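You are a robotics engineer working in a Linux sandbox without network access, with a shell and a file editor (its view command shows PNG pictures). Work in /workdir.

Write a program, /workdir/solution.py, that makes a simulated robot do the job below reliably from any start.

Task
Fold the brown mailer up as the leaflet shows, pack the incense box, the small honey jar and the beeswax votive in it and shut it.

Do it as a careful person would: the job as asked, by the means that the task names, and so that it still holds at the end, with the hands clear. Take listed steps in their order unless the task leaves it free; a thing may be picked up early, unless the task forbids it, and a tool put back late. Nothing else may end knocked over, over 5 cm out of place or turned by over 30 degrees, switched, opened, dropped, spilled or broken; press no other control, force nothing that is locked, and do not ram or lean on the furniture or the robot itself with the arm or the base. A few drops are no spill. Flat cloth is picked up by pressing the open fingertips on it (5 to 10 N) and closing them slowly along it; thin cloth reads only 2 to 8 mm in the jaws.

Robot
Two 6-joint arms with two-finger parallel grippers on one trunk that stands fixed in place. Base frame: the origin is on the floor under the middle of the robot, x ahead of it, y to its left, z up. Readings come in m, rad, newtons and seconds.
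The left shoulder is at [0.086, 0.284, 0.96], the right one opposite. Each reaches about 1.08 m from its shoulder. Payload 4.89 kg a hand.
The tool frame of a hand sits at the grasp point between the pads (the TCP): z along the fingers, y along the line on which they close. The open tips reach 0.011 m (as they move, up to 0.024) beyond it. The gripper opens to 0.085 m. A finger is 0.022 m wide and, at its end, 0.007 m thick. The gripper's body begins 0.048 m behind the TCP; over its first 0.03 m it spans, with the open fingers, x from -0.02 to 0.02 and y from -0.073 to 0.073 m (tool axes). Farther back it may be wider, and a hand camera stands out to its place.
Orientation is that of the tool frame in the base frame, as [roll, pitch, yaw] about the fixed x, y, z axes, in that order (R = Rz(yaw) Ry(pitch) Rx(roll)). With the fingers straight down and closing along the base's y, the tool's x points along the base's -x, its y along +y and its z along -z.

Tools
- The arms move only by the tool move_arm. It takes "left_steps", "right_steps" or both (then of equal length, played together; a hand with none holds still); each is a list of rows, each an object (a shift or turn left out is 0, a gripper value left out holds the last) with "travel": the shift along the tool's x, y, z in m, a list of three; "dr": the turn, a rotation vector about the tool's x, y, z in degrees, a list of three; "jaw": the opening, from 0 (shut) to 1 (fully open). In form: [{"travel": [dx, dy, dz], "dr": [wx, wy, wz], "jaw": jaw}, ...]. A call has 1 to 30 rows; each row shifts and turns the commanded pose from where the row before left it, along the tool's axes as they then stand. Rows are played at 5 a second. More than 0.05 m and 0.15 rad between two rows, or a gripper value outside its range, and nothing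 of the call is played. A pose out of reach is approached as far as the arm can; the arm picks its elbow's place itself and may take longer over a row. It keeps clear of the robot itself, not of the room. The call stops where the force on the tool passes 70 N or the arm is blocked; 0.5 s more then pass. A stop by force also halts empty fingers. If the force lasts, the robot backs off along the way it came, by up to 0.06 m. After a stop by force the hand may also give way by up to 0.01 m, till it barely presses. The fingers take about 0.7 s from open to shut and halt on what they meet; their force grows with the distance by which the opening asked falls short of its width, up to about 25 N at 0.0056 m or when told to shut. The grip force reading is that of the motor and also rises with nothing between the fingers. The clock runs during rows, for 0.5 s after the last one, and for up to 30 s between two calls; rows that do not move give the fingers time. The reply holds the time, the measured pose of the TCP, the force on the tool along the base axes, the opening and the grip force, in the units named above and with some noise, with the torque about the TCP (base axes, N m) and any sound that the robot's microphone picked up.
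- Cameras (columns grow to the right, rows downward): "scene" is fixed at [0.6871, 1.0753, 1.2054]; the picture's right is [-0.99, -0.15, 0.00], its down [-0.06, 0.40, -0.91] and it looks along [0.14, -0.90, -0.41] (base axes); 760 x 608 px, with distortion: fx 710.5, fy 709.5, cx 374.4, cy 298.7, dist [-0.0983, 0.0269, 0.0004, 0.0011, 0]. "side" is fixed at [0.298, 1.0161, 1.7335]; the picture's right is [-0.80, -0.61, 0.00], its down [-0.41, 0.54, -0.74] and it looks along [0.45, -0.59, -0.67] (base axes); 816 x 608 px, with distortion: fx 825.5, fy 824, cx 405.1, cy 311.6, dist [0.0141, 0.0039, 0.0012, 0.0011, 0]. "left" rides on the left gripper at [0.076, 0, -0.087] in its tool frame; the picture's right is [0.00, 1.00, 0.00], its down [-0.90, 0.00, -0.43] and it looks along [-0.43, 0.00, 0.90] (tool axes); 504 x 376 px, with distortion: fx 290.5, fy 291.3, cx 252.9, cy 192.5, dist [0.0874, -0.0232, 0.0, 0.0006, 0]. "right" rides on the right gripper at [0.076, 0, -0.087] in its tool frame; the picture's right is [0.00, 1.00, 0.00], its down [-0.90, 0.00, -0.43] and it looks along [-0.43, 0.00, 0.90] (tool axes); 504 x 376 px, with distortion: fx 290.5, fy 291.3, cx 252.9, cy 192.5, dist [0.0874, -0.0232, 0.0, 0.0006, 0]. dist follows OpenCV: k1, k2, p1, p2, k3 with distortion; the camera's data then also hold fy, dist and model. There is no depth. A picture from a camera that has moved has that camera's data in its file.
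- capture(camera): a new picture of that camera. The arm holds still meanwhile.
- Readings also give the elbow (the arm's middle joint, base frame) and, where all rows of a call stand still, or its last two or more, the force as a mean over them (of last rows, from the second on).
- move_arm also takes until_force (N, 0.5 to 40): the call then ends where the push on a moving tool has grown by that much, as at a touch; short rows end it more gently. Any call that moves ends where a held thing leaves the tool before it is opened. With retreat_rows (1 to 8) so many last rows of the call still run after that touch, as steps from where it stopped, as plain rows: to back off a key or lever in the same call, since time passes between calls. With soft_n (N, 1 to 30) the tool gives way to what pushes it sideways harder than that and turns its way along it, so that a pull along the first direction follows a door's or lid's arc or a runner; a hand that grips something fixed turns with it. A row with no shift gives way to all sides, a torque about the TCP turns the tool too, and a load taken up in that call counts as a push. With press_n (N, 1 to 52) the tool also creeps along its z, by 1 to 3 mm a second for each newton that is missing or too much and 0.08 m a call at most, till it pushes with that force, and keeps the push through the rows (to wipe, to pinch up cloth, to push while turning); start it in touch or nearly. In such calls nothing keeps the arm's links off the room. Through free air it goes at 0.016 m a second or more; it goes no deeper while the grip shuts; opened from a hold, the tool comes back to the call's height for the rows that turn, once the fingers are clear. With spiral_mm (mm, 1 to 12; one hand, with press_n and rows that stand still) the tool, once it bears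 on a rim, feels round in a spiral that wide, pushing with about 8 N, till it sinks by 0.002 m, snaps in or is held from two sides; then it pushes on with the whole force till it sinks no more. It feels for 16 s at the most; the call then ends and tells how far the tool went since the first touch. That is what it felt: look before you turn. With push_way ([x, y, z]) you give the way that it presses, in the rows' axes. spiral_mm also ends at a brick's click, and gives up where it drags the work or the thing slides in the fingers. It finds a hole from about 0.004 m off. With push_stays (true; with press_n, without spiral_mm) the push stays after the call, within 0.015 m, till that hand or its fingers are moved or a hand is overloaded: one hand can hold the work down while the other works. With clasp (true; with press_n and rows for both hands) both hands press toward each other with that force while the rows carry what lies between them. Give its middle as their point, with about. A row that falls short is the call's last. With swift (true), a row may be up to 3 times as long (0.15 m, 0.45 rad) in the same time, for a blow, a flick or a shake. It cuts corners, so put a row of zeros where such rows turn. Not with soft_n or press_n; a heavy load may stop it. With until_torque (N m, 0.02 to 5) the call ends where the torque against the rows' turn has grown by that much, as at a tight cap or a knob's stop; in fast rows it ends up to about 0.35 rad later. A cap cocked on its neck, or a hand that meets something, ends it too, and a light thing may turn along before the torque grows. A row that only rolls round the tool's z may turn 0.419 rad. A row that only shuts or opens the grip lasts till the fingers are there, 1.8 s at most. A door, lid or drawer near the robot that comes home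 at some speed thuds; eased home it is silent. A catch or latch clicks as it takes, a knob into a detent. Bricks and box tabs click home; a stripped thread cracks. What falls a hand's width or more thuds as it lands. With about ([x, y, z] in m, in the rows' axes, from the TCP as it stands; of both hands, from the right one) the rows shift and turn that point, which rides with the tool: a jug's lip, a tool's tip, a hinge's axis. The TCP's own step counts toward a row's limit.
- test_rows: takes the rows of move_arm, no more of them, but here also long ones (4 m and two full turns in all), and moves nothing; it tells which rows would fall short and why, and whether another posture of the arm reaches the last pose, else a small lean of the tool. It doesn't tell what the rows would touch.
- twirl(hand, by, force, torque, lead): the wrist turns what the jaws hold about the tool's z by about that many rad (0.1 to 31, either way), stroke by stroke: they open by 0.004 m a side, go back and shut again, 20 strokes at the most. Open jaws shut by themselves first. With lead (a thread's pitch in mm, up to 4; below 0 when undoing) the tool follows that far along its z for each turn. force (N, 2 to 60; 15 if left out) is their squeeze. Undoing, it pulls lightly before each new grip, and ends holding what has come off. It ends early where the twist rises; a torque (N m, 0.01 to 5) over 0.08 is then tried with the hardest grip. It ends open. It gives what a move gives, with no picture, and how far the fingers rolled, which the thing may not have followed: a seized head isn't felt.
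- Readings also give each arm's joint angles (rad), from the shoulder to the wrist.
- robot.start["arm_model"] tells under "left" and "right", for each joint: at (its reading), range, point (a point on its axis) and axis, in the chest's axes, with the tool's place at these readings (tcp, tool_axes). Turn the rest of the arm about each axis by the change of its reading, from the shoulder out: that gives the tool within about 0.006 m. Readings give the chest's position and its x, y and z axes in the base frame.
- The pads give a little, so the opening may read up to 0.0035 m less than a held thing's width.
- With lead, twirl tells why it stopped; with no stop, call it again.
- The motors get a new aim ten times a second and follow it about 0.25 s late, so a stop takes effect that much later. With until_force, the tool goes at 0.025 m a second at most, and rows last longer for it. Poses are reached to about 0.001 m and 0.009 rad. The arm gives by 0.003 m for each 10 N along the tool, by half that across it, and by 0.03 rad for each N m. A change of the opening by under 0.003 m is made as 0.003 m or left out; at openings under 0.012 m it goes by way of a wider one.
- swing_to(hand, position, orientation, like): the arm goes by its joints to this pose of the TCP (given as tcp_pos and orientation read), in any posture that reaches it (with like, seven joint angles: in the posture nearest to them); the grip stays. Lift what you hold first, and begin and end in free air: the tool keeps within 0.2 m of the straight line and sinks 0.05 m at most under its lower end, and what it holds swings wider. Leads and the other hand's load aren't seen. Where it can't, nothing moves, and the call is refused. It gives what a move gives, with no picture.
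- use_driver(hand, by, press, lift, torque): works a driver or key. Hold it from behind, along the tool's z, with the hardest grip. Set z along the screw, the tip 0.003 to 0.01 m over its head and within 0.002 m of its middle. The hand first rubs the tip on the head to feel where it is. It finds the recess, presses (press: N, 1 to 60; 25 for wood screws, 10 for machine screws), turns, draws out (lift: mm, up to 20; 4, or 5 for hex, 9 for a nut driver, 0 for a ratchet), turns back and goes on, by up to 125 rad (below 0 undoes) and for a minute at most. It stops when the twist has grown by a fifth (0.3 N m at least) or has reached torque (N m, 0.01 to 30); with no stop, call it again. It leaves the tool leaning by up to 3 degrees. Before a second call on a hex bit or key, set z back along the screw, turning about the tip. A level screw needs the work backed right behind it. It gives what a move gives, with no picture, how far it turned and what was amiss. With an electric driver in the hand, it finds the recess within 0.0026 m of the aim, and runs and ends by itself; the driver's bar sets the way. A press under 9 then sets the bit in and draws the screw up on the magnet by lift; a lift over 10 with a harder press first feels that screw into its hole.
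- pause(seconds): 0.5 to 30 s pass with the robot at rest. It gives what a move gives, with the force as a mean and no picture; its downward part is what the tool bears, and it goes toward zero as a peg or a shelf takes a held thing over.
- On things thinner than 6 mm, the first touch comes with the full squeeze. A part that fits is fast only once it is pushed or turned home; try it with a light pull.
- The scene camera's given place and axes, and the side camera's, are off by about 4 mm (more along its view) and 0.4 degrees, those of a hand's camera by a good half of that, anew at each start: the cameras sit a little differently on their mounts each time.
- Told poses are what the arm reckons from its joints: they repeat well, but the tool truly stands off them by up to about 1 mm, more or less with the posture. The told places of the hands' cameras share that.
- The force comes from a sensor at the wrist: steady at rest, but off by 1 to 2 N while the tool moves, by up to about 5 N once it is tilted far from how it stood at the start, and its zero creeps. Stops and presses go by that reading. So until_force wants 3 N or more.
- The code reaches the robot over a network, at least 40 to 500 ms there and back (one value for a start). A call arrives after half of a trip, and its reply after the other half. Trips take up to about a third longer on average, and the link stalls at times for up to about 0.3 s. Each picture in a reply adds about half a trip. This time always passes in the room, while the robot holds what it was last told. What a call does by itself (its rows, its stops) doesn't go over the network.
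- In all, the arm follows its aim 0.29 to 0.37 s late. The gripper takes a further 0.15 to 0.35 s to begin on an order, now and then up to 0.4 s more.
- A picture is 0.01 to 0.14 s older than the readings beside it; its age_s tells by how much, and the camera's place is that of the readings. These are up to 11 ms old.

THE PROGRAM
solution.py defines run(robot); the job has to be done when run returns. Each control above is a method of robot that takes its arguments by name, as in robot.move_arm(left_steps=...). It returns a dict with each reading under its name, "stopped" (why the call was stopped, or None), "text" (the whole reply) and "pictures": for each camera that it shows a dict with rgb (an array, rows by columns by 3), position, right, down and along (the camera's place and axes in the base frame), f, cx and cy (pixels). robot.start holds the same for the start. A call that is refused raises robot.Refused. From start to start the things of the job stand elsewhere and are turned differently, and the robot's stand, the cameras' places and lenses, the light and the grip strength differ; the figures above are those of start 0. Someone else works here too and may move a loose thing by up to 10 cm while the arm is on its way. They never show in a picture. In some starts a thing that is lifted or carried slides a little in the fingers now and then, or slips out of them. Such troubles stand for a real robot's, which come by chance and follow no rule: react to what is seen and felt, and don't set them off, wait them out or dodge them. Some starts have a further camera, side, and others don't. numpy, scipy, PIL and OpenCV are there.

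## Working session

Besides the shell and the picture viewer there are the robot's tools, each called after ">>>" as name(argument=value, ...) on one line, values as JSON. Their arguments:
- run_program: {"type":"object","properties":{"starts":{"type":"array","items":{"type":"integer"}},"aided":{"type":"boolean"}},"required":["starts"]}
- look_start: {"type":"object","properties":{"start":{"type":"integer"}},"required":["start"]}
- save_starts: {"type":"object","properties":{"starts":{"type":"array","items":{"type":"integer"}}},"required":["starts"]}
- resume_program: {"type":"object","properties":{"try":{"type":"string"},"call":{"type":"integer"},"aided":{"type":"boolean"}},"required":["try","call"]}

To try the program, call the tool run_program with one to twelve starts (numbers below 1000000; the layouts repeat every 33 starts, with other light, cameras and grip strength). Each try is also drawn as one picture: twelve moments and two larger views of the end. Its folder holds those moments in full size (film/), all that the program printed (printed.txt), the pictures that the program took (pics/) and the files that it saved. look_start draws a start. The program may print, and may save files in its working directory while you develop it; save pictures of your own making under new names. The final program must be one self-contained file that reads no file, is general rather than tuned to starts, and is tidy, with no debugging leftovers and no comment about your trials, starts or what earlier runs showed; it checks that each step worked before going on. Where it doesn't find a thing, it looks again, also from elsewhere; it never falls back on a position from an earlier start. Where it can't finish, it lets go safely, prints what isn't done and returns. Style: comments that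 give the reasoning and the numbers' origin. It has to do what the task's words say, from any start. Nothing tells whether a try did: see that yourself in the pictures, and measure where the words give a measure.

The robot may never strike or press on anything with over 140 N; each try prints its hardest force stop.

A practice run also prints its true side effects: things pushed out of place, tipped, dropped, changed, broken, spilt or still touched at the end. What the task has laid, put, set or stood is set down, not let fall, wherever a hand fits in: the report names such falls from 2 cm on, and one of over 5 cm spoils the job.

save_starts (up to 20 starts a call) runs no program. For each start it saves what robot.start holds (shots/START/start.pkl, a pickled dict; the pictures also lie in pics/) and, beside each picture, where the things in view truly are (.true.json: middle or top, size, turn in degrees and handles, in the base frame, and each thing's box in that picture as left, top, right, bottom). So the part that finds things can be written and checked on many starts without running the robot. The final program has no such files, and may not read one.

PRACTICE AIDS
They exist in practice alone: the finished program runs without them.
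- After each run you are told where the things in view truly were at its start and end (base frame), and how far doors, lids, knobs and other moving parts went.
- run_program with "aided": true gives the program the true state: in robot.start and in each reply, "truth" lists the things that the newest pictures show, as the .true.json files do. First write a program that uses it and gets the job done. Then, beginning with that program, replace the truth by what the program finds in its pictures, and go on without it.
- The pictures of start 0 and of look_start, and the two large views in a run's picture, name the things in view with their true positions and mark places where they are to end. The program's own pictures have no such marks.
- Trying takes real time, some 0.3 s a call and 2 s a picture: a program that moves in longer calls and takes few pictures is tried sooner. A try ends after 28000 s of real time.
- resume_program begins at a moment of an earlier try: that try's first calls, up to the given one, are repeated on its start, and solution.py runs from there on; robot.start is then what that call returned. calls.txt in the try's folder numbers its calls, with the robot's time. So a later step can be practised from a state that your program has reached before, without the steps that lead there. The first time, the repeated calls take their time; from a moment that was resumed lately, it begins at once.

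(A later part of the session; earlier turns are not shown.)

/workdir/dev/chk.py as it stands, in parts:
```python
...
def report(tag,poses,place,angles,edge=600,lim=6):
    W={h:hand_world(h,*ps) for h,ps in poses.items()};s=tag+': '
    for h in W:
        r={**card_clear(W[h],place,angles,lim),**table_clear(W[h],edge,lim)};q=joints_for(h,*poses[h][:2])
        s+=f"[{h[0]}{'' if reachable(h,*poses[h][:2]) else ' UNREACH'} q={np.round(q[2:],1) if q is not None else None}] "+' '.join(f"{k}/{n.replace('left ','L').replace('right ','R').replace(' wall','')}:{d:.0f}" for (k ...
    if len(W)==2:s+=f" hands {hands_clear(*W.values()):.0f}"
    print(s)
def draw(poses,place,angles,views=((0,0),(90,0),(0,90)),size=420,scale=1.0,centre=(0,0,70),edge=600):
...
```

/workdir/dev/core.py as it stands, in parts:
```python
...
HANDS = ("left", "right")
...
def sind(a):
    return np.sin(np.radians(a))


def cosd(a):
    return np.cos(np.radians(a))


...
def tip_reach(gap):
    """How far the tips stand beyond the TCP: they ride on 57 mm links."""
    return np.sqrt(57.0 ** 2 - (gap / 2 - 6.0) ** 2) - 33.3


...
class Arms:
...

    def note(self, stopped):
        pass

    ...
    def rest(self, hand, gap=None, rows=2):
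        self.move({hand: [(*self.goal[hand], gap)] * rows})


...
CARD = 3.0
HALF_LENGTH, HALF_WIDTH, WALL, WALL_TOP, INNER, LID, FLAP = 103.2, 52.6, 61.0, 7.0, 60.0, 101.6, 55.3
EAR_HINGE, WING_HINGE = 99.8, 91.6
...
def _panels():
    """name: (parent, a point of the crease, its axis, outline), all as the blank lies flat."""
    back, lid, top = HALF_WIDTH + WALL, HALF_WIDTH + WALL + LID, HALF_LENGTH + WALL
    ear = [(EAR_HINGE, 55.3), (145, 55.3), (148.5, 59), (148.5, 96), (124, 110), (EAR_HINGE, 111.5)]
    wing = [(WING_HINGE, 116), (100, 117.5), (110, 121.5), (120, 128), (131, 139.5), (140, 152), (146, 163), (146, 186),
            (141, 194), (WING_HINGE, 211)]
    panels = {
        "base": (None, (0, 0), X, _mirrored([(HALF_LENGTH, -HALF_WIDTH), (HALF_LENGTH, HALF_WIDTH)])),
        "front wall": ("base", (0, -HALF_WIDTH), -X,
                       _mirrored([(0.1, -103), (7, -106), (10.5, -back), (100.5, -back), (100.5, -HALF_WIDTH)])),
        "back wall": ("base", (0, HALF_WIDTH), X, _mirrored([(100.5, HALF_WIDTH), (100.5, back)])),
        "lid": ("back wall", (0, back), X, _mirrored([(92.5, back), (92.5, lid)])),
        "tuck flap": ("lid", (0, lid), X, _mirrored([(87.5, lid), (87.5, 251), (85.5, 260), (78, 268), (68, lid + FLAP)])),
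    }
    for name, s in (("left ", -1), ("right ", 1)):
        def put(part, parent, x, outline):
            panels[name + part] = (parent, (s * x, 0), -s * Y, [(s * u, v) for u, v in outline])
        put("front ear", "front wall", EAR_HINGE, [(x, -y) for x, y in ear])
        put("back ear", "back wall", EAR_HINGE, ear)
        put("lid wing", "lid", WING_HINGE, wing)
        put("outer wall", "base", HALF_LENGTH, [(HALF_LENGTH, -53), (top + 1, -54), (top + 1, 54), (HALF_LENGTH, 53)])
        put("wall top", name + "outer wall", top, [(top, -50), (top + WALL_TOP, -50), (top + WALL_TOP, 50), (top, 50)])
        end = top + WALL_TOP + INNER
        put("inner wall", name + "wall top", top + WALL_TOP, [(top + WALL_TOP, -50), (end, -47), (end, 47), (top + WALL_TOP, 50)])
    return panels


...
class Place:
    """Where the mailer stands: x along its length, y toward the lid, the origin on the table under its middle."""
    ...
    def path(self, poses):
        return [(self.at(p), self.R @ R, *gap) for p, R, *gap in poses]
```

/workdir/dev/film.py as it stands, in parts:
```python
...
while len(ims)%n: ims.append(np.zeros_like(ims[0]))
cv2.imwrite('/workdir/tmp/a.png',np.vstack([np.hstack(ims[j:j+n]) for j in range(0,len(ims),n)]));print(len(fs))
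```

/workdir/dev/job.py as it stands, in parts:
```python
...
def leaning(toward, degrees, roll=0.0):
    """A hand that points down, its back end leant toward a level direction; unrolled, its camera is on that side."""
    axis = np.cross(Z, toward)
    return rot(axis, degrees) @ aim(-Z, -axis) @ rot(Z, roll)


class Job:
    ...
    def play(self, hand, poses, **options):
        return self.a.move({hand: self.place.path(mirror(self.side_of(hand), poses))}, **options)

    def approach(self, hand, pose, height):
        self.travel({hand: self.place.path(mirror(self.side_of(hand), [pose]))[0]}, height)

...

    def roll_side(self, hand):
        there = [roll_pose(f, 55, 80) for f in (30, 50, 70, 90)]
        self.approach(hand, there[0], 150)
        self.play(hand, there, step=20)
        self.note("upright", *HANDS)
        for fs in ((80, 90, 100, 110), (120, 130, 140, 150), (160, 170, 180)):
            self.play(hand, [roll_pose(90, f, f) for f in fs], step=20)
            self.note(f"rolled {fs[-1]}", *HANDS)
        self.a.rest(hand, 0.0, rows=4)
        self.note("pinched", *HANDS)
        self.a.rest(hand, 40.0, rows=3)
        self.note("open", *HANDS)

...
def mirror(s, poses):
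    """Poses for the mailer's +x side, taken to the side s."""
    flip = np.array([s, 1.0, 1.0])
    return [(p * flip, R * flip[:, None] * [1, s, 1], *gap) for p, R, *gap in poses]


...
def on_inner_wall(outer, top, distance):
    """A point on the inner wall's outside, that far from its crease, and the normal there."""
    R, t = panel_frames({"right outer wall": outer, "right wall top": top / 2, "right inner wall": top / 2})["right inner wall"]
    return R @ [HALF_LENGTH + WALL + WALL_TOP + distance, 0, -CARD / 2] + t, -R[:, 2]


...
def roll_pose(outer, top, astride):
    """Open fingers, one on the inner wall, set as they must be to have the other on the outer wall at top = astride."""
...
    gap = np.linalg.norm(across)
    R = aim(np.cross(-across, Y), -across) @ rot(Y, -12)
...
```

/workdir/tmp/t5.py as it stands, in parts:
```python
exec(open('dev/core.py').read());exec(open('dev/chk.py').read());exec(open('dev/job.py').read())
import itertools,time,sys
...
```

```bash
cd /workdir
python3 - <<'E'
s=open('dev/job.py').read()
a=s.index('    def roll_side');b=s.index('    def note(self')
s=s[:a]+'''    def start_roll(self, hand):
        there = [roll_pose(f, 55, 80) for f in (30, 50, 70, 90)]
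        self.approach(hand, there[0], 150)
        self.play(hand, there + [roll_pose(90, f, f) for f in range(80, 141, 10)], step=20)
        self.note("half rolled", *HANDS)

    def finish_roll(self, hand):
        self.play(hand, [roll_pose(90, f, f) for f in (150, 160, 170)], step=20)
        self.note("rolled", *HANDS)
        self.play(hand, [(*roll_pose(90, 180, 180)[:2], 0.0)] * 4, step=20)
        self.note("pinched", *HANDS)

    def draw_walls(self, hand, now=75.0):
        p, R, gap = chamfer_pose(now)
        self.approach(hand, (p + Z * 8, R, gap), 90)
        self.note("above", hand)
        self.play(hand, [(p - Z * 2, R, gap)], step=3)
        self.note("on ears", hand)
        self.play(hand, [(q - Z * 2, R, g) for q, _, g in map(chamfer_pose, np.linspace(now, 92, 5)[1:])])
        self.a.rest(hand)
        self.note("drawn", hand)

'''+s[b:]
s+='''

def chamfer_pose(wall):
    """Open fingers, nearly level, that lie across the sloping top edges of both ears with the long walls at that angle."""
    y = HALF_WIDTH + 49.5 * cosd(wall) - 38 * sind(wall)
    z = CARD / 2 + 49.5 * sind(wall) + 38 * cosd(wall)
    R, gap = leaning(X, 80, 180), 2 * (y - 9)
    return np.array([EAR_HINGE + 6, 0, z]) + R[:, 0] * 11 - R[:, 2] * (tip_reach(gap) - 17), R, gap
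'''
open('dev/job.py','w').write(s)
E
cat > tmp/t4.py <<'E'
exec(open('dev/core.py').read());exec(open('dev/chk.py').read());exec(open('dev/job.py').read())
np.set_printoptions(precision=1,suppress=True)
ims=[]
for y0 in(100,):
  P=Place(622,y0,-90)
  for w in(75,83,91):
    A={'back wall':w,'lid':2,'front wall':w,**{f'left {b} ear':80 for b in('front','back')},**{f'right {b} ear':90 for b in('front','back')},'right outer wall':90,'right wall top':65,'right inner wall':75}
    ps={'left':P.path(mirror(-1,[chamfer_pose(w)]))[0],'right':P.path([roll_pose(90,140,140)])[0]}
    report(f'{w} {chamfer_pose(w)[2]:.0f}',ps,P,A,598,lim=12)
    ims.append(draw(ps,P,A,views=((90,0),(0,0)),scale=1.1,size=420,centre=(-60,0,100)))
cv2.imwrite('tmp/a.png',np.hstack([ims[0],ims[2]]))
E
python3 tmp/t4.py
```

```text
75 39: [l q=[1.8 1.6 0.3 0.5]] f+/Lfront ear:1 f-/Lback ear:1 [r q=[1.8 2.8 1.3 0.5]] f+/Rinner:-1 f-/Rfront ear:4 f-/Rback ear:5 f-/Router:0  hands 144
83 24: [l q=[1.8 1.6 0.3 0.5]] f+/Lfront ear:1 f-/Lback ear:1 [r q=[1.8 2.8 1.3 0.5]] f+/Rinner:-1 f-/Rfront ear:4 f-/Rback ear:5 f-/Router:0  hands 144
91 9: [l q=[1.8 1.6 0.3 0.5]] f+/Lfront ear:1 f+/Lback ear:10 f-/Lfront ear:10 f-/Lback ear:1 [r q=[1.8 2.8 1.3 0.5]] f+/Rinner:-1 f-/Rfront ear:4 f-/Rback ear:5 f-/Router:0  hands 145
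```

View /workdir/tmp/a.png

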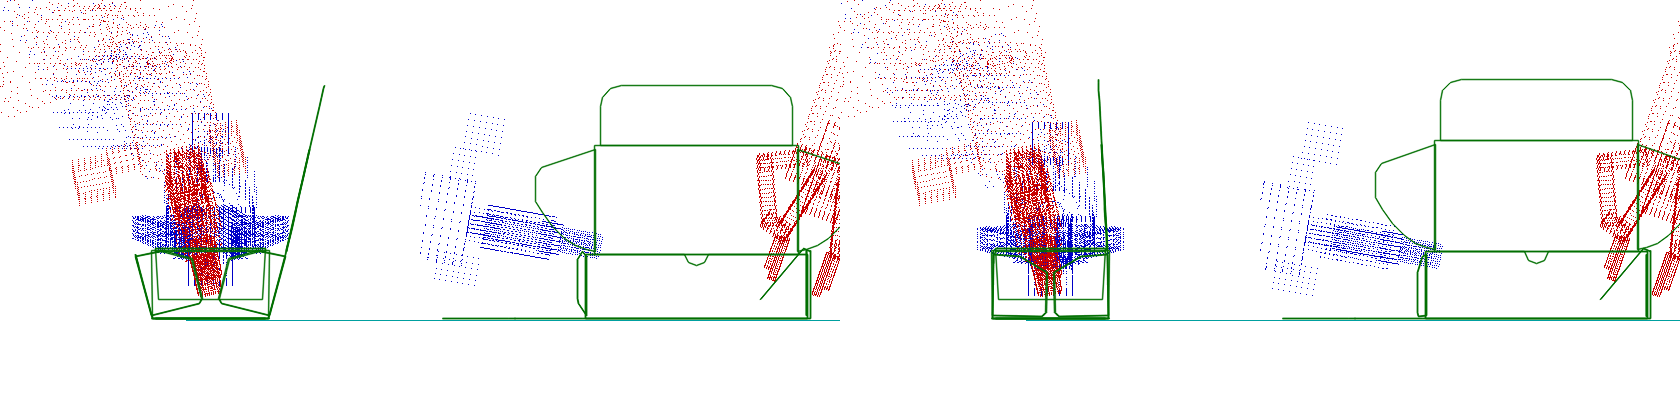

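```bash
cd /workdir; cat dev/core.py
```

```text
import re

import numpy as np
import cv2
from scipy.spatial.transform import Rotation as Rot

HANDS = ("left", "right")
X, Y, Z = np.eye(3)


def unit(v):
    v = np.asarray(v, float)
    return v / np.linalg.norm(v)


def rot(axis, degrees):
    return Rot.from_rotvec(unit(axis) * np.radians(degrees)).as_matrix()


def aim(z, y):
    """Tool axes with the fingers along z, closing as nearly as may be along y."""
    z = unit(z)
    y = unit(np.asarray(y, float) - z * np.dot(y, z))
    return np.column_stack([np.cross(y, z), y, z])


def wrap(degrees):
    return (degrees + 180.0) % 360.0 - 180.0


def sind(a):
    return np.sin(np.radians(a))


def cosd(a):
    return np.cos(np.radians(a))


class Trouble(Exception):
    pass


UPPER_ARM, FOREARM, WRIST_OFFSET, WRIST_LINK, TOOL_LENGTH = 425.0, 392.0, 134.0, 100.0, 242.0
SHOULDER = np.array([60.0, 420.0, 960.0])
JOINT_LOW = np.array([-2.9, -1.6, 0.25, -1.1, 0.17, -2.98])
JOINT_HIGH = np.array([2.9, 1.9, 2.8, 4.7, 2.9, 2.98])


def joints_for(hand, p, R):
    mirror = np.array([1.0, 1.0 if hand == "left" else -1.0, 1.0])
    x, z = mirror * R[:, 0], mirror * R[:, 2]
    wrist = mirror * p - z * TOOL_LENGTH - SHOULDER
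    radius = np.hypot(wrist[0], wrist[1])
    if radius < WRIST_OFFSET + 20:
        return None
    heading = np.arctan2(wrist[1], wrist[0]) + np.arcsin(WRIST_OFFSET / radius)
    out = np.array([np.cos(heading), np.sin(heading), 0.0])
    across = np.array([-out[1], out[0], 0.0])
    pitch = np.arctan2(-z @ out, -z[2])
    link = out * np.cos(pitch) - Z * np.sin(pitch)
    far, high = (wrist - link * WRIST_LINK) @ out, (wrist - link * WRIST_LINK)[2]
    c = (far ** 2 + high ** 2 - UPPER_ARM ** 2 - FOREARM ** 2) / (2 * UPPER_ARM * FOREARM)
    if abs(c) > 1:
        return None
    elbow = np.arccos(c)
    shoulder = np.arctan2(far, high) - np.arctan2(FOREARM * np.sin(elbow), UPPER_ARM + FOREARM * c)
    return np.array([-heading, shoulder, elbow, (shoulder + elbow - pitch + 1.335) % (2 * np.pi) - 1.335,
                     np.arccos(np.clip(-z @ across, -1, 1)), np.arctan2(x @ np.cross(z, link), -x @ link)])


def reachable(hand, p, R):
    q = joints_for(hand, p, R)
    return q is not None and bool(np.all((q > JOINT_LOW) & (q < JOINT_HIGH)))


def tip_reach(gap):
    """How far the tips stand beyond the TCP: they ride on 57 mm links."""
    return np.sqrt(57.0 ** 2 - (gap / 2 - 6.0) ** 2) - 33.3


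def tip_corners(gap):
    """The corners of both fingertips, in the tool frame."""
    t = tip_reach(gap)
    return np.array([[sx * x, sy * y, t - back] for sx in (-1, 1) for sy in (-1, 1)
                     for x, y, back in ((8.5, gap / 2 + 7, 0), (11, gap / 2 + 7, 2), (7.5, gap / 2 + 13, 9))])


def touching(point, R, push, gap=0.0):
    """The TCP's place at which the middle of the tips lies over `point`, seen along `push`, and they just touch it."""
    push = unit(push)
    middle = R @ [0, 0, tip_reach(gap)]
    lead = np.max(tip_corners(gap) @ R.T @ push) - middle @ push
    return point - middle - push * lead


class Arms:
    def __init__(self, robot):
        self.robot = robot
        self.read = dict(robot.start)
        self.goal = {h: self.pose(h) for h in HANDS}
        self.gap = {h: min(85.0, self.opening(h)) for h in HANDS}

    def pose(self, hand):
        return (np.array(self.read[hand + "_tcp_pos"]) * 1000,
                Rot.from_euler("xyz", self.read[hand + "_orientation"]).as_matrix())

    def force(self, hand):
        return np.array(self.read[hand + "_contact_force"])

    def opening(self, hand):
        return self.read[hand + "_finger_gap"] * 1000

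    def _rows(self, paths, step, turn):
        """Cut equally long lists of (place, axes, gap) into poses that are one row apart."""
        rows = {h: [] for h in paths}
        last = {h: (*self.goal[h], self.gap[h]) for h in paths}
        for ways in zip(*paths.values()):
            legs = {}
            count = 1
            for h, way in zip(paths, ways):
                p, R, gap = (*way, None)[:3]
                spin = Rot.from_matrix(last[h][1].T @ R).as_rotvec()
                legs[h] = (np.asarray(p, float), spin, last[h][2] if gap is None else gap)
                count = max(count, np.linalg.norm(p - last[h][0]) / step, np.degrees(np.linalg.norm(spin)) / turn)
            count = int(np.ceil(count - 1e-6))
            for h, (p, spin, gap) in legs.items():
                p0, R0, gap0 = last[h]
                for k in np.arange(1, count + 1) / count:
                    rows[h].append((p0 + (p - p0) * k, R0 @ Rot.from_rotvec(spin * k).as_matrix(), gap0 + (gap - gap0) * k))
                last[h] = rows[h][-1]
        return rows

    def move(self, paths, step=40.0, turn=8.0, carrying=False, **options):
        """Play the paths; True if they ran to their end, False if until_force ended them."""
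        rows = self._rows(paths, step, turn)
        for h, poses in rows.items():
            for p, R, _ in poses:
                if not reachable(h, p, R):
                    raise Trouble(f"the {h} hand can't reach {np.round(p)} {np.round(R[:, 2], 2)} {joints_for(h, p, R)}")
        slips = 0
        while any(rows.values()):
            steps = {}
            for h, poses in rows.items():
                p0, R0 = self.goal[h]
                steps[h + "_steps"] = []
                for p, R, gap in poses[:30]:
                    row = {"travel": (R0.T @ (p - p0) / 1000).tolist(),
                           "dr": Rot.from_matrix(R0.T @ R).as_rotvec(degrees=True).tolist()}
                    if abs(gap - self.gap[h]) > 1e-6:
                        row["jaw"] = float(np.clip(gap / 85, 0, 1))
                        self.gap[h] = gap
                    steps[h + "_steps"].append(row)
                    p0, R0 = p, R
                self.goal[h] = (p0, R0)
            self.read.update(self.robot.move_arm(**steps, **options))
            stopped = self.read["stopped"]
            self.note(stopped)
            if stopped:
                for h in rows:
                    self.goal[h] = self.pose(h)
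                if "as much as was asked" in stopped:
                    return False
                if "left the tool" not in stopped:
                    raise Trouble(stopped)
                if carrying:
                    raise Slip(stopped)
                # Card that slides off a finger counts as a lost load too: go on from the row that was cut short.
                row = re.search(r"row (\d+)", stopped)
                done = max(int(row.group(1)) - 1, 0) if row else 30
                if (slips := slips + 1) > 6:
                    raise Trouble(stopped)
                rows = self._rows({h: poses[min(done, len(poses) - 1):] for h, poses in rows.items()}, step, turn)
                continue
            for h in rows:
                off = np.linalg.norm(self.pose(h)[0] - self.goal[h][0])
                if off > 6 + 0.5 * np.linalg.norm(self.force(h)):
                    self.goal[h] = self.pose(h)
                    raise Trouble(f"the {h} hand ended {off:.0f} mm short")
            rows = {h: poses[30:] for h, poses in rows.items()}
        return True

    def note(self, stopped):
        pass

    def go(self, hand, p, R=None, gap=None, **options):
        return self.move({hand: [(p, self.goal[hand][1] if R is None else R, gap)]}, **options)

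    def shift(self, hand, by, **options):
        return self.go(hand, self.goal[hand][0] + by, **options)

    def rest(self, hand, gap=None, rows=2):
        self.move({hand: [(*self.goal[hand], gap)] * rows})


class Slip(Trouble):
    pass


# ---------------------------------------------------------------- the blank
CARD = 3.0
HALF_LENGTH, HALF_WIDTH, WALL, WALL_TOP, INNER, LID, FLAP = 103.2, 52.6, 61.0, 7.0, 60.0, 101.6, 55.3
EAR_HINGE, WING_HINGE = 99.8, 91.6


def _mirrored(half):
    return half + [(-x, y) for x, y in reversed(half)]


def _panels():
    """name: (parent, a point of the crease, its axis, outline), all as the blank lies flat."""
    back, lid, top = HALF_WIDTH + WALL, HALF_WIDTH + WALL + LID, HALF_LENGTH + WALL
    ear = [(EAR_HINGE, 55.3), (145, 55.3), (148.5, 59), (148.5, 96), (124, 110), (EAR_HINGE, 111.5)]
    wing = [(WING_HINGE, 116), (100, 117.5), (110, 121.5), (120, 128), (131, 139.5), (140, 152), (146, 163), (146, 186),
            (141, 194), (WING_HINGE, 211)]
    panels = {
        "base": (None, (0, 0), X, _mirrored([(HALF_LENGTH, -HALF_WIDTH), (HALF_LENGTH, HALF_WIDTH)])),
        "front wall": ("base", (0, -HALF_WIDTH), -X,
                       _mirrored([(0.1, -103), (7, -106), (10.5, -back), (100.5, -back), (100.5, -HALF_WIDTH)])),
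        "back wall": ("base", (0, HALF_WIDTH), X, _mirrored([(100.5, HALF_WIDTH), (100.5, back)])),
        "lid": ("back wall", (0, back), X, _mirrored([(92.5, back), (92.5, lid)])),
        "tuck flap": ("lid", (0, lid), X, _mirrored([(87.5, lid), (87.5, 251), (85.5, 260), (78, 268), (68, lid + FLAP)])),
    }
    for name, s in (("left ", -1), ("right ", 1)):
        def put(part, parent, x, outline):
            panels[name + part] = (parent, (s * x, 0), -s * Y, [(s * u, v) for u, v in outline])
        put("front ear", "front wall", EAR_HINGE, [(x, -y) for x, y in ear])
        put("back ear", "back wall", EAR_HINGE, ear)
        put("lid wing", "lid", WING_HINGE, wing)
        put("outer wall", "base", HALF_LENGTH, [(HALF_LENGTH, -53), (top + 1, -54), (top + 1, 54), (HALF_LENGTH, 53)])
        put("wall top", name + "outer wall", top, [(top, -50), (top + WALL_TOP, -50), (top + WALL_TOP, 50), (top, 50)])
        end = top + WALL_TOP + INNER
        put("inner wall", name + "wall top", top + WALL_TOP, [(top + WALL_TOP, -50), (end, -47), (end, 47), (top + WALL_TOP, 50)])
    return panels


PANELS = _panels()


def panel_frames(angles):
    """For each panel (R, t): the flat blank's point (x, y, 0) goes to R p + t in the mailer's frame, z = 0 on the table."""
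    frames = {}
    for name, (parent, at, axis, _) in PANELS.items():
        if parent is None:
            frames[name] = (np.eye(3), Z * CARD / 2)
            continue
        R, t = frames[parent]
        fold, at = rot(axis, angles.get(name, 0.0)), np.array([*at, 0.0])
        frames[name] = (R @ fold, t + R @ (at - fold @ at))
    return frames


class Place:
    """Where the mailer stands: x along its length, y toward the lid, the origin on the table under its middle."""

    def __init__(self, x, y, yaw, z=740.0):
        self.origin, self.yaw, self.R = np.array([x, y, z], float), yaw, rot(Z, yaw)

    def at(self, p):
        return self.origin + np.asarray(p, float) @ self.R.T

    def local(self, p):
        return (np.asarray(p, float) - self.origin) @ self.R

    def path(self, poses):
        return [(self.at(p), self.R @ R, *gap) for p, R, *gap in poses]
```

```bash
cd /workdir; cat dev/job.py
```

```text
# ---------------------------------------------------------------- the job
DOWN = aim(-Z, Y)
GIVE = 2.4   # N that the arm pushes for each mm that it is sent past a touch


def leaning(toward, degrees, roll=0.0):
    """A hand that points down, its back end leant toward a level direction; unrolled, its camera is on that side."""
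    axis = np.cross(Z, toward)
    return rot(axis, degrees) @ aim(-Z, -axis) @ rot(Z, roll)


class Job:
    def __init__(self, robot):
        self.a = Arms(robot)
        self.table = 740.0
        self.edge = 598.0
        self.place = None

    def side_of(self, hand):
        """+1 if that arm is on the side of the mailer's +x."""
        return 1 if (self.place.R[1, 0] > 0) == (hand == "left") else -1

    def travel(self, targets, height):
        """Up to that height over the table, across and down again; targets is {hand: (place, axes, gap)}."""
        a, paths = self.a, {}
        for h, (p, R, gap) in targets.items():
            p0, R0 = a.goal[h]
            z = self.table + height
            paths[h] = [(np.r_[p0[:2], max(p0[2], z)], R0), (np.r_[p[:2], max(p[2], z)], R, gap), (p, R)]
        a.move(paths)

    def aside(self, *hands, height=250):
        self.travel({h: (np.array([520.0, 400.0 if h == "left" else -400.0, self.table + height]), DOWN, None) for h in hands}, height)

    def press(self, spots, force, height=60):
        """Set shut fingertips on the card; spots is {hand: (point, axes)}."""
        a = self.a
        touch = {h: (touching(p, R, -Z), R) for h, (p, R) in spots.items()}
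        self.travel({h: (p + Z * 8, R, 0.0) for h, (p, R) in touch.items()}, height)
        self.bear(touch, force)

    def bear(self, touch, force):
        a = self.a
        zero = {h: a.force(h) for h in touch}
        a.move({h: [(p - Z * 2, R)] for h, (p, R) in touch.items()}, step=4)
        for _ in range(5):
            felt = {h: a.force(h) - zero[h] for h in touch}
            if all(f[2] > 0.85 * force and np.hypot(*f[:2]) < 1.5 + 0.08 * force for f in felt.values()):
                return
            steps = {h: np.r_[f[:2] * 0.25, -min((force - f[2]) / GIVE, 4 if f[2] < 2 else 14)] for h, f in felt.items()}
            a.move({h: [(a.goal[h][0] + d, a.goal[h][1])] for h, d in steps.items()}, step=5)
        if any(f[2] < 0.5 * force for f in felt.values()):
            raise Trouble("the fingertips found nothing to press on")

    def lift(self, *hands, by=40):
        a = self.a
        goals = {h: [(a.pose(h)[0] + Z * 3, a.goal[h][1]), (a.pose(h)[0] + Z * by, a.goal[h][1])] for h in hands}
        a.move(goals)

    def slide(self, hand, spot, by):
        self.press({hand: (self.place.at(spot), DOWN)}, 12)
        self.a.shift(hand, np.r_[by, 0.0], step=15)
        self.lift(hand)

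    def swivel(self, pivot, to, degrees, radius=120.0):
        """Two fingertips on the flat card turn it about its point `pivot`, which they take to `to`."""
        a = self.a
        start = self.place.at(pivot)

        def spots(k):
            turn = rot(Z, degrees * (k - 0.5))
            middle = start + np.r_[to - start[:2], 0.0] * k
            return {h: (middle + turn @ Y * s * radius, turn @ DOWN) for h, s in zip(HANDS, (1, -1))}
        self.press(spots(0), 12)
        sunk = {h: a.goal[h][0] - spots(0)[h][0] for h in HANDS}
        ks = np.linspace(0, 1, 2 + int(abs(degrees) / 5))[1:]
        a.move({h: [(spots(k)[h][0] + sunk[h], spots(k)[h][1]) for k in ks] for h in HANDS}, step=15)
        self.lift(*HANDS)

    def hands(self):
        """The nearer arm, which gets the longer reaches, and the other one."""
        return HANDS if self.place.origin[1] >= 0 else HANDS[::-1]

    def hold_flap(self, hand, y, force=25):
        s = self.side_of(hand)
        self.press({hand: (self.place.at([s * 140, y, CARD]), leaning(self.place.R @ X * s, 36))}, force, height=100)

    def stroke(self, hand, hinge, flat, there, back, height=None):
        """Come up along the fingers, sweep through the knots `there`, dwell, ease off through `back` and draw away."""
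        there, back = (self.place.path(sweep(hinge, flat, knots)) for knots in (there, [there[-1], *back]))
        before, after = ((p - R[:, 2] * 20, R, 0.0) for p, R, _ in (there[0], back[-1]))
        if height:
            self.travel({hand: before}, height)
        self.a.move({hand: [before, *there]}, step=25)
        self.a.rest(hand, rows=4)
        self.note("bent", *HANDS)
        self.a.move({hand: [*back, after]}, step=30)

    def raise_back_wall(self):
        pusher, holder = self.hands()
        self.hold_flap(holder, -24, 32)
        x, hinge = 55 * self.side_of(holder), np.array([0, HALF_WIDTH, CARD / 2])
        self.stroke(pusher, hinge, Y, [*(under_edge(f, 218, 30, x) for f in (-3, 15, 30)), (55, 200, 11, 30, x), (132, 198, 9, 85, x)],
                    [(52, 200, 12, 22, x)], 100)
        self.note("lifted", *HANDS)
        self.stroke(pusher, hinge, Y, [on_wall(55, x), on_wall(125, x), on_wall(152, x, 51)], [on_wall(125, x), on_wall(72, x)])
        self.lift(holder)

    def raise_front_wall(self):
        pusher, holder = self.hands()
        self.hold_flap(holder, 8, 32)
        x, hinge = 60 * self.side_of(holder), np.array([0, -HALF_WIDTH, CARD / 2])
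        self.stroke(pusher, hinge, -Y, [*(under_edge(f, WALL, 42, x) for f in (-8, 17, 42)), on_wall(77, x), on_wall(125, x), on_wall(152, x, 51)],
                    [on_wall(125, x), on_wall(72, x)], 100)
        self.lift(holder)

    def turn_by_flap(self, hand, goal, lean=0.0):
        """Take the upright tuck flap from above and turn the blank on the table to that place."""
        P, a = self.place, self.a
        grip = np.array([0.0, HALF_WIDTH + 6 + lean, 198.0])
        turn = wrap(goal.yaw - P.yaw)
        options = [(roll, t) for roll in (90, -90) for t in (turn, turn - np.sign(turn) * 360)]

        def poses(roll, t):
            return [(P.at(grip) + (goal.at(grip) - P.at(grip)) * k, rot(Z, P.yaw + t * k + roll + 90) @ DOWN) for k in np.linspace(0, 1, 13)]
        roll, t = min(options, key=lambda o: max(abs(joints_for(hand, *ps)[5]) for ps in poses(*o)) + abs(o[1]) / 360)
        path = poses(roll, t)
        self.travel({hand: (*path[0], 85.0)}, 270)
        a.move({hand: [(*path[0], g) for g in (40, 10, 0, 0, 0)]})
        self.note("gripped", hand)
        a.move({hand: path})
        self.note("turned", hand)
        a.move({hand: [(*path[-1], g) for g in (20, 60, 60)]})
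        a.shift(hand, Z * 60)

    def hold_base(self, hand, x=40, force=20):
        s, P = self.side_of(hand), self.place
        R = P.R @ mirror(s, [(X, rot(Y, 12) @ rot(X, 8) @ aim(-Z, -X))])[0][1]
        self.press({hand: (P.at([s * x, 0, CARD]), R)}, force, height=130)

    def play(self, hand, poses, **options):
        return self.a.move({hand: self.place.path(mirror(self.side_of(hand), poses))}, **options)

    def approach(self, hand, pose, height):
        self.travel({hand: self.place.path(mirror(self.side_of(hand), [pose]))[0]}, height)

    def fold_ears(self, hand):
        for end, away in ((1, np.array([45.0, 15, 15])), (-1, np.array([0.0, -25, 15]))):
            there = [ear_pose(end, e) for e in np.linspace(-22, 150, 13)]
            back = [ear_pose(end, e) for e in (130, 110, 90, 70)]
            p, R, _ = there[0]
            self.approach(hand, (p + away, R, 0.0), 110)
            self.play(hand, there, step=25)
            self.a.rest(hand, rows=3)
            self.note("ear", *HANDS)
            self.play(hand, back + [(back[-1][0] + [60, -5 * end, 25], back[-1][1], 0.0)])
            self.note("ear let go", hand)

    def raise_side(self, hand):
        there = [side_pose(f, 0) for f in np.linspace(-4, 90, 10)] + [side_pose(90, f) for f in np.linspace(15, 105, 7)]
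        back = [side_pose(*f) for f in ((90, 80), (88, 55), (65, 50), (38, 45))]
        p, R, _ = there[0]
        self.approach(hand, (p - Y * 25, R, 0.0), 100)
        self.play(hand, there[:10], step=25)
        self.note("side up", *HANDS)
        self.play(hand, there[10:], step=25)
        self.a.rest(hand, rows=3)
        self.note("side over", *HANDS)
        self.play(hand, back + [(back[-1][0] + [25, -25, 10], back[-1][1], 0.0)])

    def start_roll(self, hand):
        there = [roll_pose(f, 55, 80) for f in (30, 50, 70, 90)]
        self.approach(hand, there[0], 150)
        self.play(hand, there + [roll_pose(90, f, f) for f in range(80, 141, 10)], step=20)
        self.note("half rolled", *HANDS)

    def finish_roll(self, hand):
        self.play(hand, [roll_pose(90, f, f) for f in (150, 160, 170)], step=20)
        self.note("rolled", *HANDS)
        self.play(hand, [(*roll_pose(90, 180, 180)[:2], 0.0)] * 4, step=20)
        self.note("pinched", *HANDS)

    def draw_walls(self, hand, now=75.0):
        p, R, gap = chamfer_pose(now)
        self.approach(hand, (p + Z * 8, R, gap), 90)
        self.note("above", hand)
        self.play(hand, [(p - Z * 2, R, gap)], step=3)
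        self.note("on ears", hand)
        self.play(hand, [(q - Z * 2, R, g) for q, _, g in map(chamfer_pose, np.linspace(now, 92, 5)[1:])])
        self.a.rest(hand)
        self.note("drawn", hand)

    def note(self, tag, *hands):
        pass


def under_edge(fold, length, slope, x, bite=13.0):
    """The knot at which a panel's free edge lies on the fingers' upper side, `bite` from their tips."""
    d = slope - fold
    return fold, length - bite * cosd(d) + 11 * sind(d), CARD / 2 + bite * sind(d) + 11 * cosd(d), slope, x


def on_wall(fold, x, radius=54.0):
    slope = min(88.0, fold - 35.0)
    return fold, radius - 11 * sind(fold - slope), CARD / 2 + 10.5 * cosd(fold - slope), slope, x


def sweep(hinge, flat, knots, step=7.0):
    """Poses of shut fingers that push a panel round a level crease; `flat` is the way in which the panel lay.

    Each knot holds the panel's angle, the tips' distance from the crease along the panel and off its mid-plane, the
    slope of the hand, counted like the angle, and the tips' x.
    """
    axis, poses = np.cross(flat, Z), []
    for a, b in zip(knots, knots[1:]):
        count = int(np.ceil(max(abs(b[0] - a[0]) / step, 1)))
        for fold, radius, off, slope, x in np.linspace(a, b, count + 1)[int(bool(poses)):]:
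            R = aim(-(rot(axis, slope) @ flat), axis)
            poses.append((hinge + X * x + rot(axis, fold) @ (flat * radius - Z * off) - R[:, 2] * tip_reach(0), R, 0.0))
    return poses


def mirror(s, poses):
    """Poses for the mailer's +x side, taken to the side s."""
    flip = np.array([s, 1.0, 1.0])
    return [(p * flip, R * flip[:, None] * [1, s, 1], *gap) for p, R, *gap in poses]


def heading(degrees):
    return np.array([cosd(degrees), sind(degrees), 0.0])


def ear_pose(end, fold):
    """Shut fingers low on the back (end = 1) or front (end = -1) ear."""
    k = (fold + 15) / 163
    R = leaning(heading(45 - 90 * k), 38, 45) if end > 0 else leaning(heading(70 * k - 70), 38, 90)
    along, out = heading(-end * fold), heading(end * (90 - fold))
    return touching(np.array([EAR_HINGE, end * (HALF_WIDTH + 2), 14]) + along * 38 + out * CARD / 2, R, -out), R, 0.0


def on_inner_wall(outer, top, distance):
    """A point on the inner wall's outside, that far from its crease, and the normal there."""
    R, t = panel_frames({"right outer wall": outer, "right wall top": top / 2, "right inner wall": top / 2})["right inner wall"]
    return R @ [HALF_LENGTH + WALL + WALL_TOP + distance, 0, -CARD / 2] + t, -R[:, 2]


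FINGERS = np.array([[sx * x, sy * y, tip_reach(0) - back] for back in range(0, 38, 2) for sx in (-1, 1) for sy in (-1, 1)
                    for x, y in ((11, 7), (7.5, 13 if back > 7 else 7))])


def side_pose(outer, top):
    """Shut fingers that come from the front, under the inner wall's edge at first and then on its face."""
    fold = outer + top
    point, out = on_inner_wall(outer, top, 42)
    R = leaning(heading(np.interp(fold, [15, 90], [-90, -55])), np.interp(fold, [15, 90, 195], [48, 55, 25]))
    points = (FINGERS - Z * tip_reach(0)) @ R.T + Y * np.interp(fold, [15, 90], [-46, -30])
    lead = np.max(points[points[:, 1] > -49] @ -out)
    return point + Y * np.interp(fold, [15, 90], [-46, -30]) + out * lead - R[:, 2] * tip_reach(0), R, 0.0


def roll_pose(outer, top, astride):
    """Open fingers, one on the inner wall, set as they must be to have the other on the outer wall at top = astride."""
    across = np.array([HALF_LENGTH + CARD / 2 + 1, 0, WALL + CARD / 2 - 37]) - on_inner_wall(90, astride, 37)[0]
    gap = np.linalg.norm(across)
    R = aim(np.cross(-across, Y), -across) @ rot(Y, -12)
    return on_inner_wall(outer, top, 37)[0] + across / 2 - R[:, 2] * tip_reach(gap), R, gap


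def chamfer_pose(wall):
    """Open fingers, nearly level, that lie across the sloping top edges of both ears with the long walls at that angle."""
    y = HALF_WIDTH + 49.5 * cosd(wall) - 38 * sind(wall)
    z = CARD / 2 + 49.5 * sind(wall) + 38 * cosd(wall)
    R, gap = leaning(X, 80, 180), 2 * (y - 9)
    return np.array([EAR_HINGE + 6, 0, z]) + R[:, 0] * 11 - R[:, 2] * (tip_reach(gap) - 17), R, gap
```

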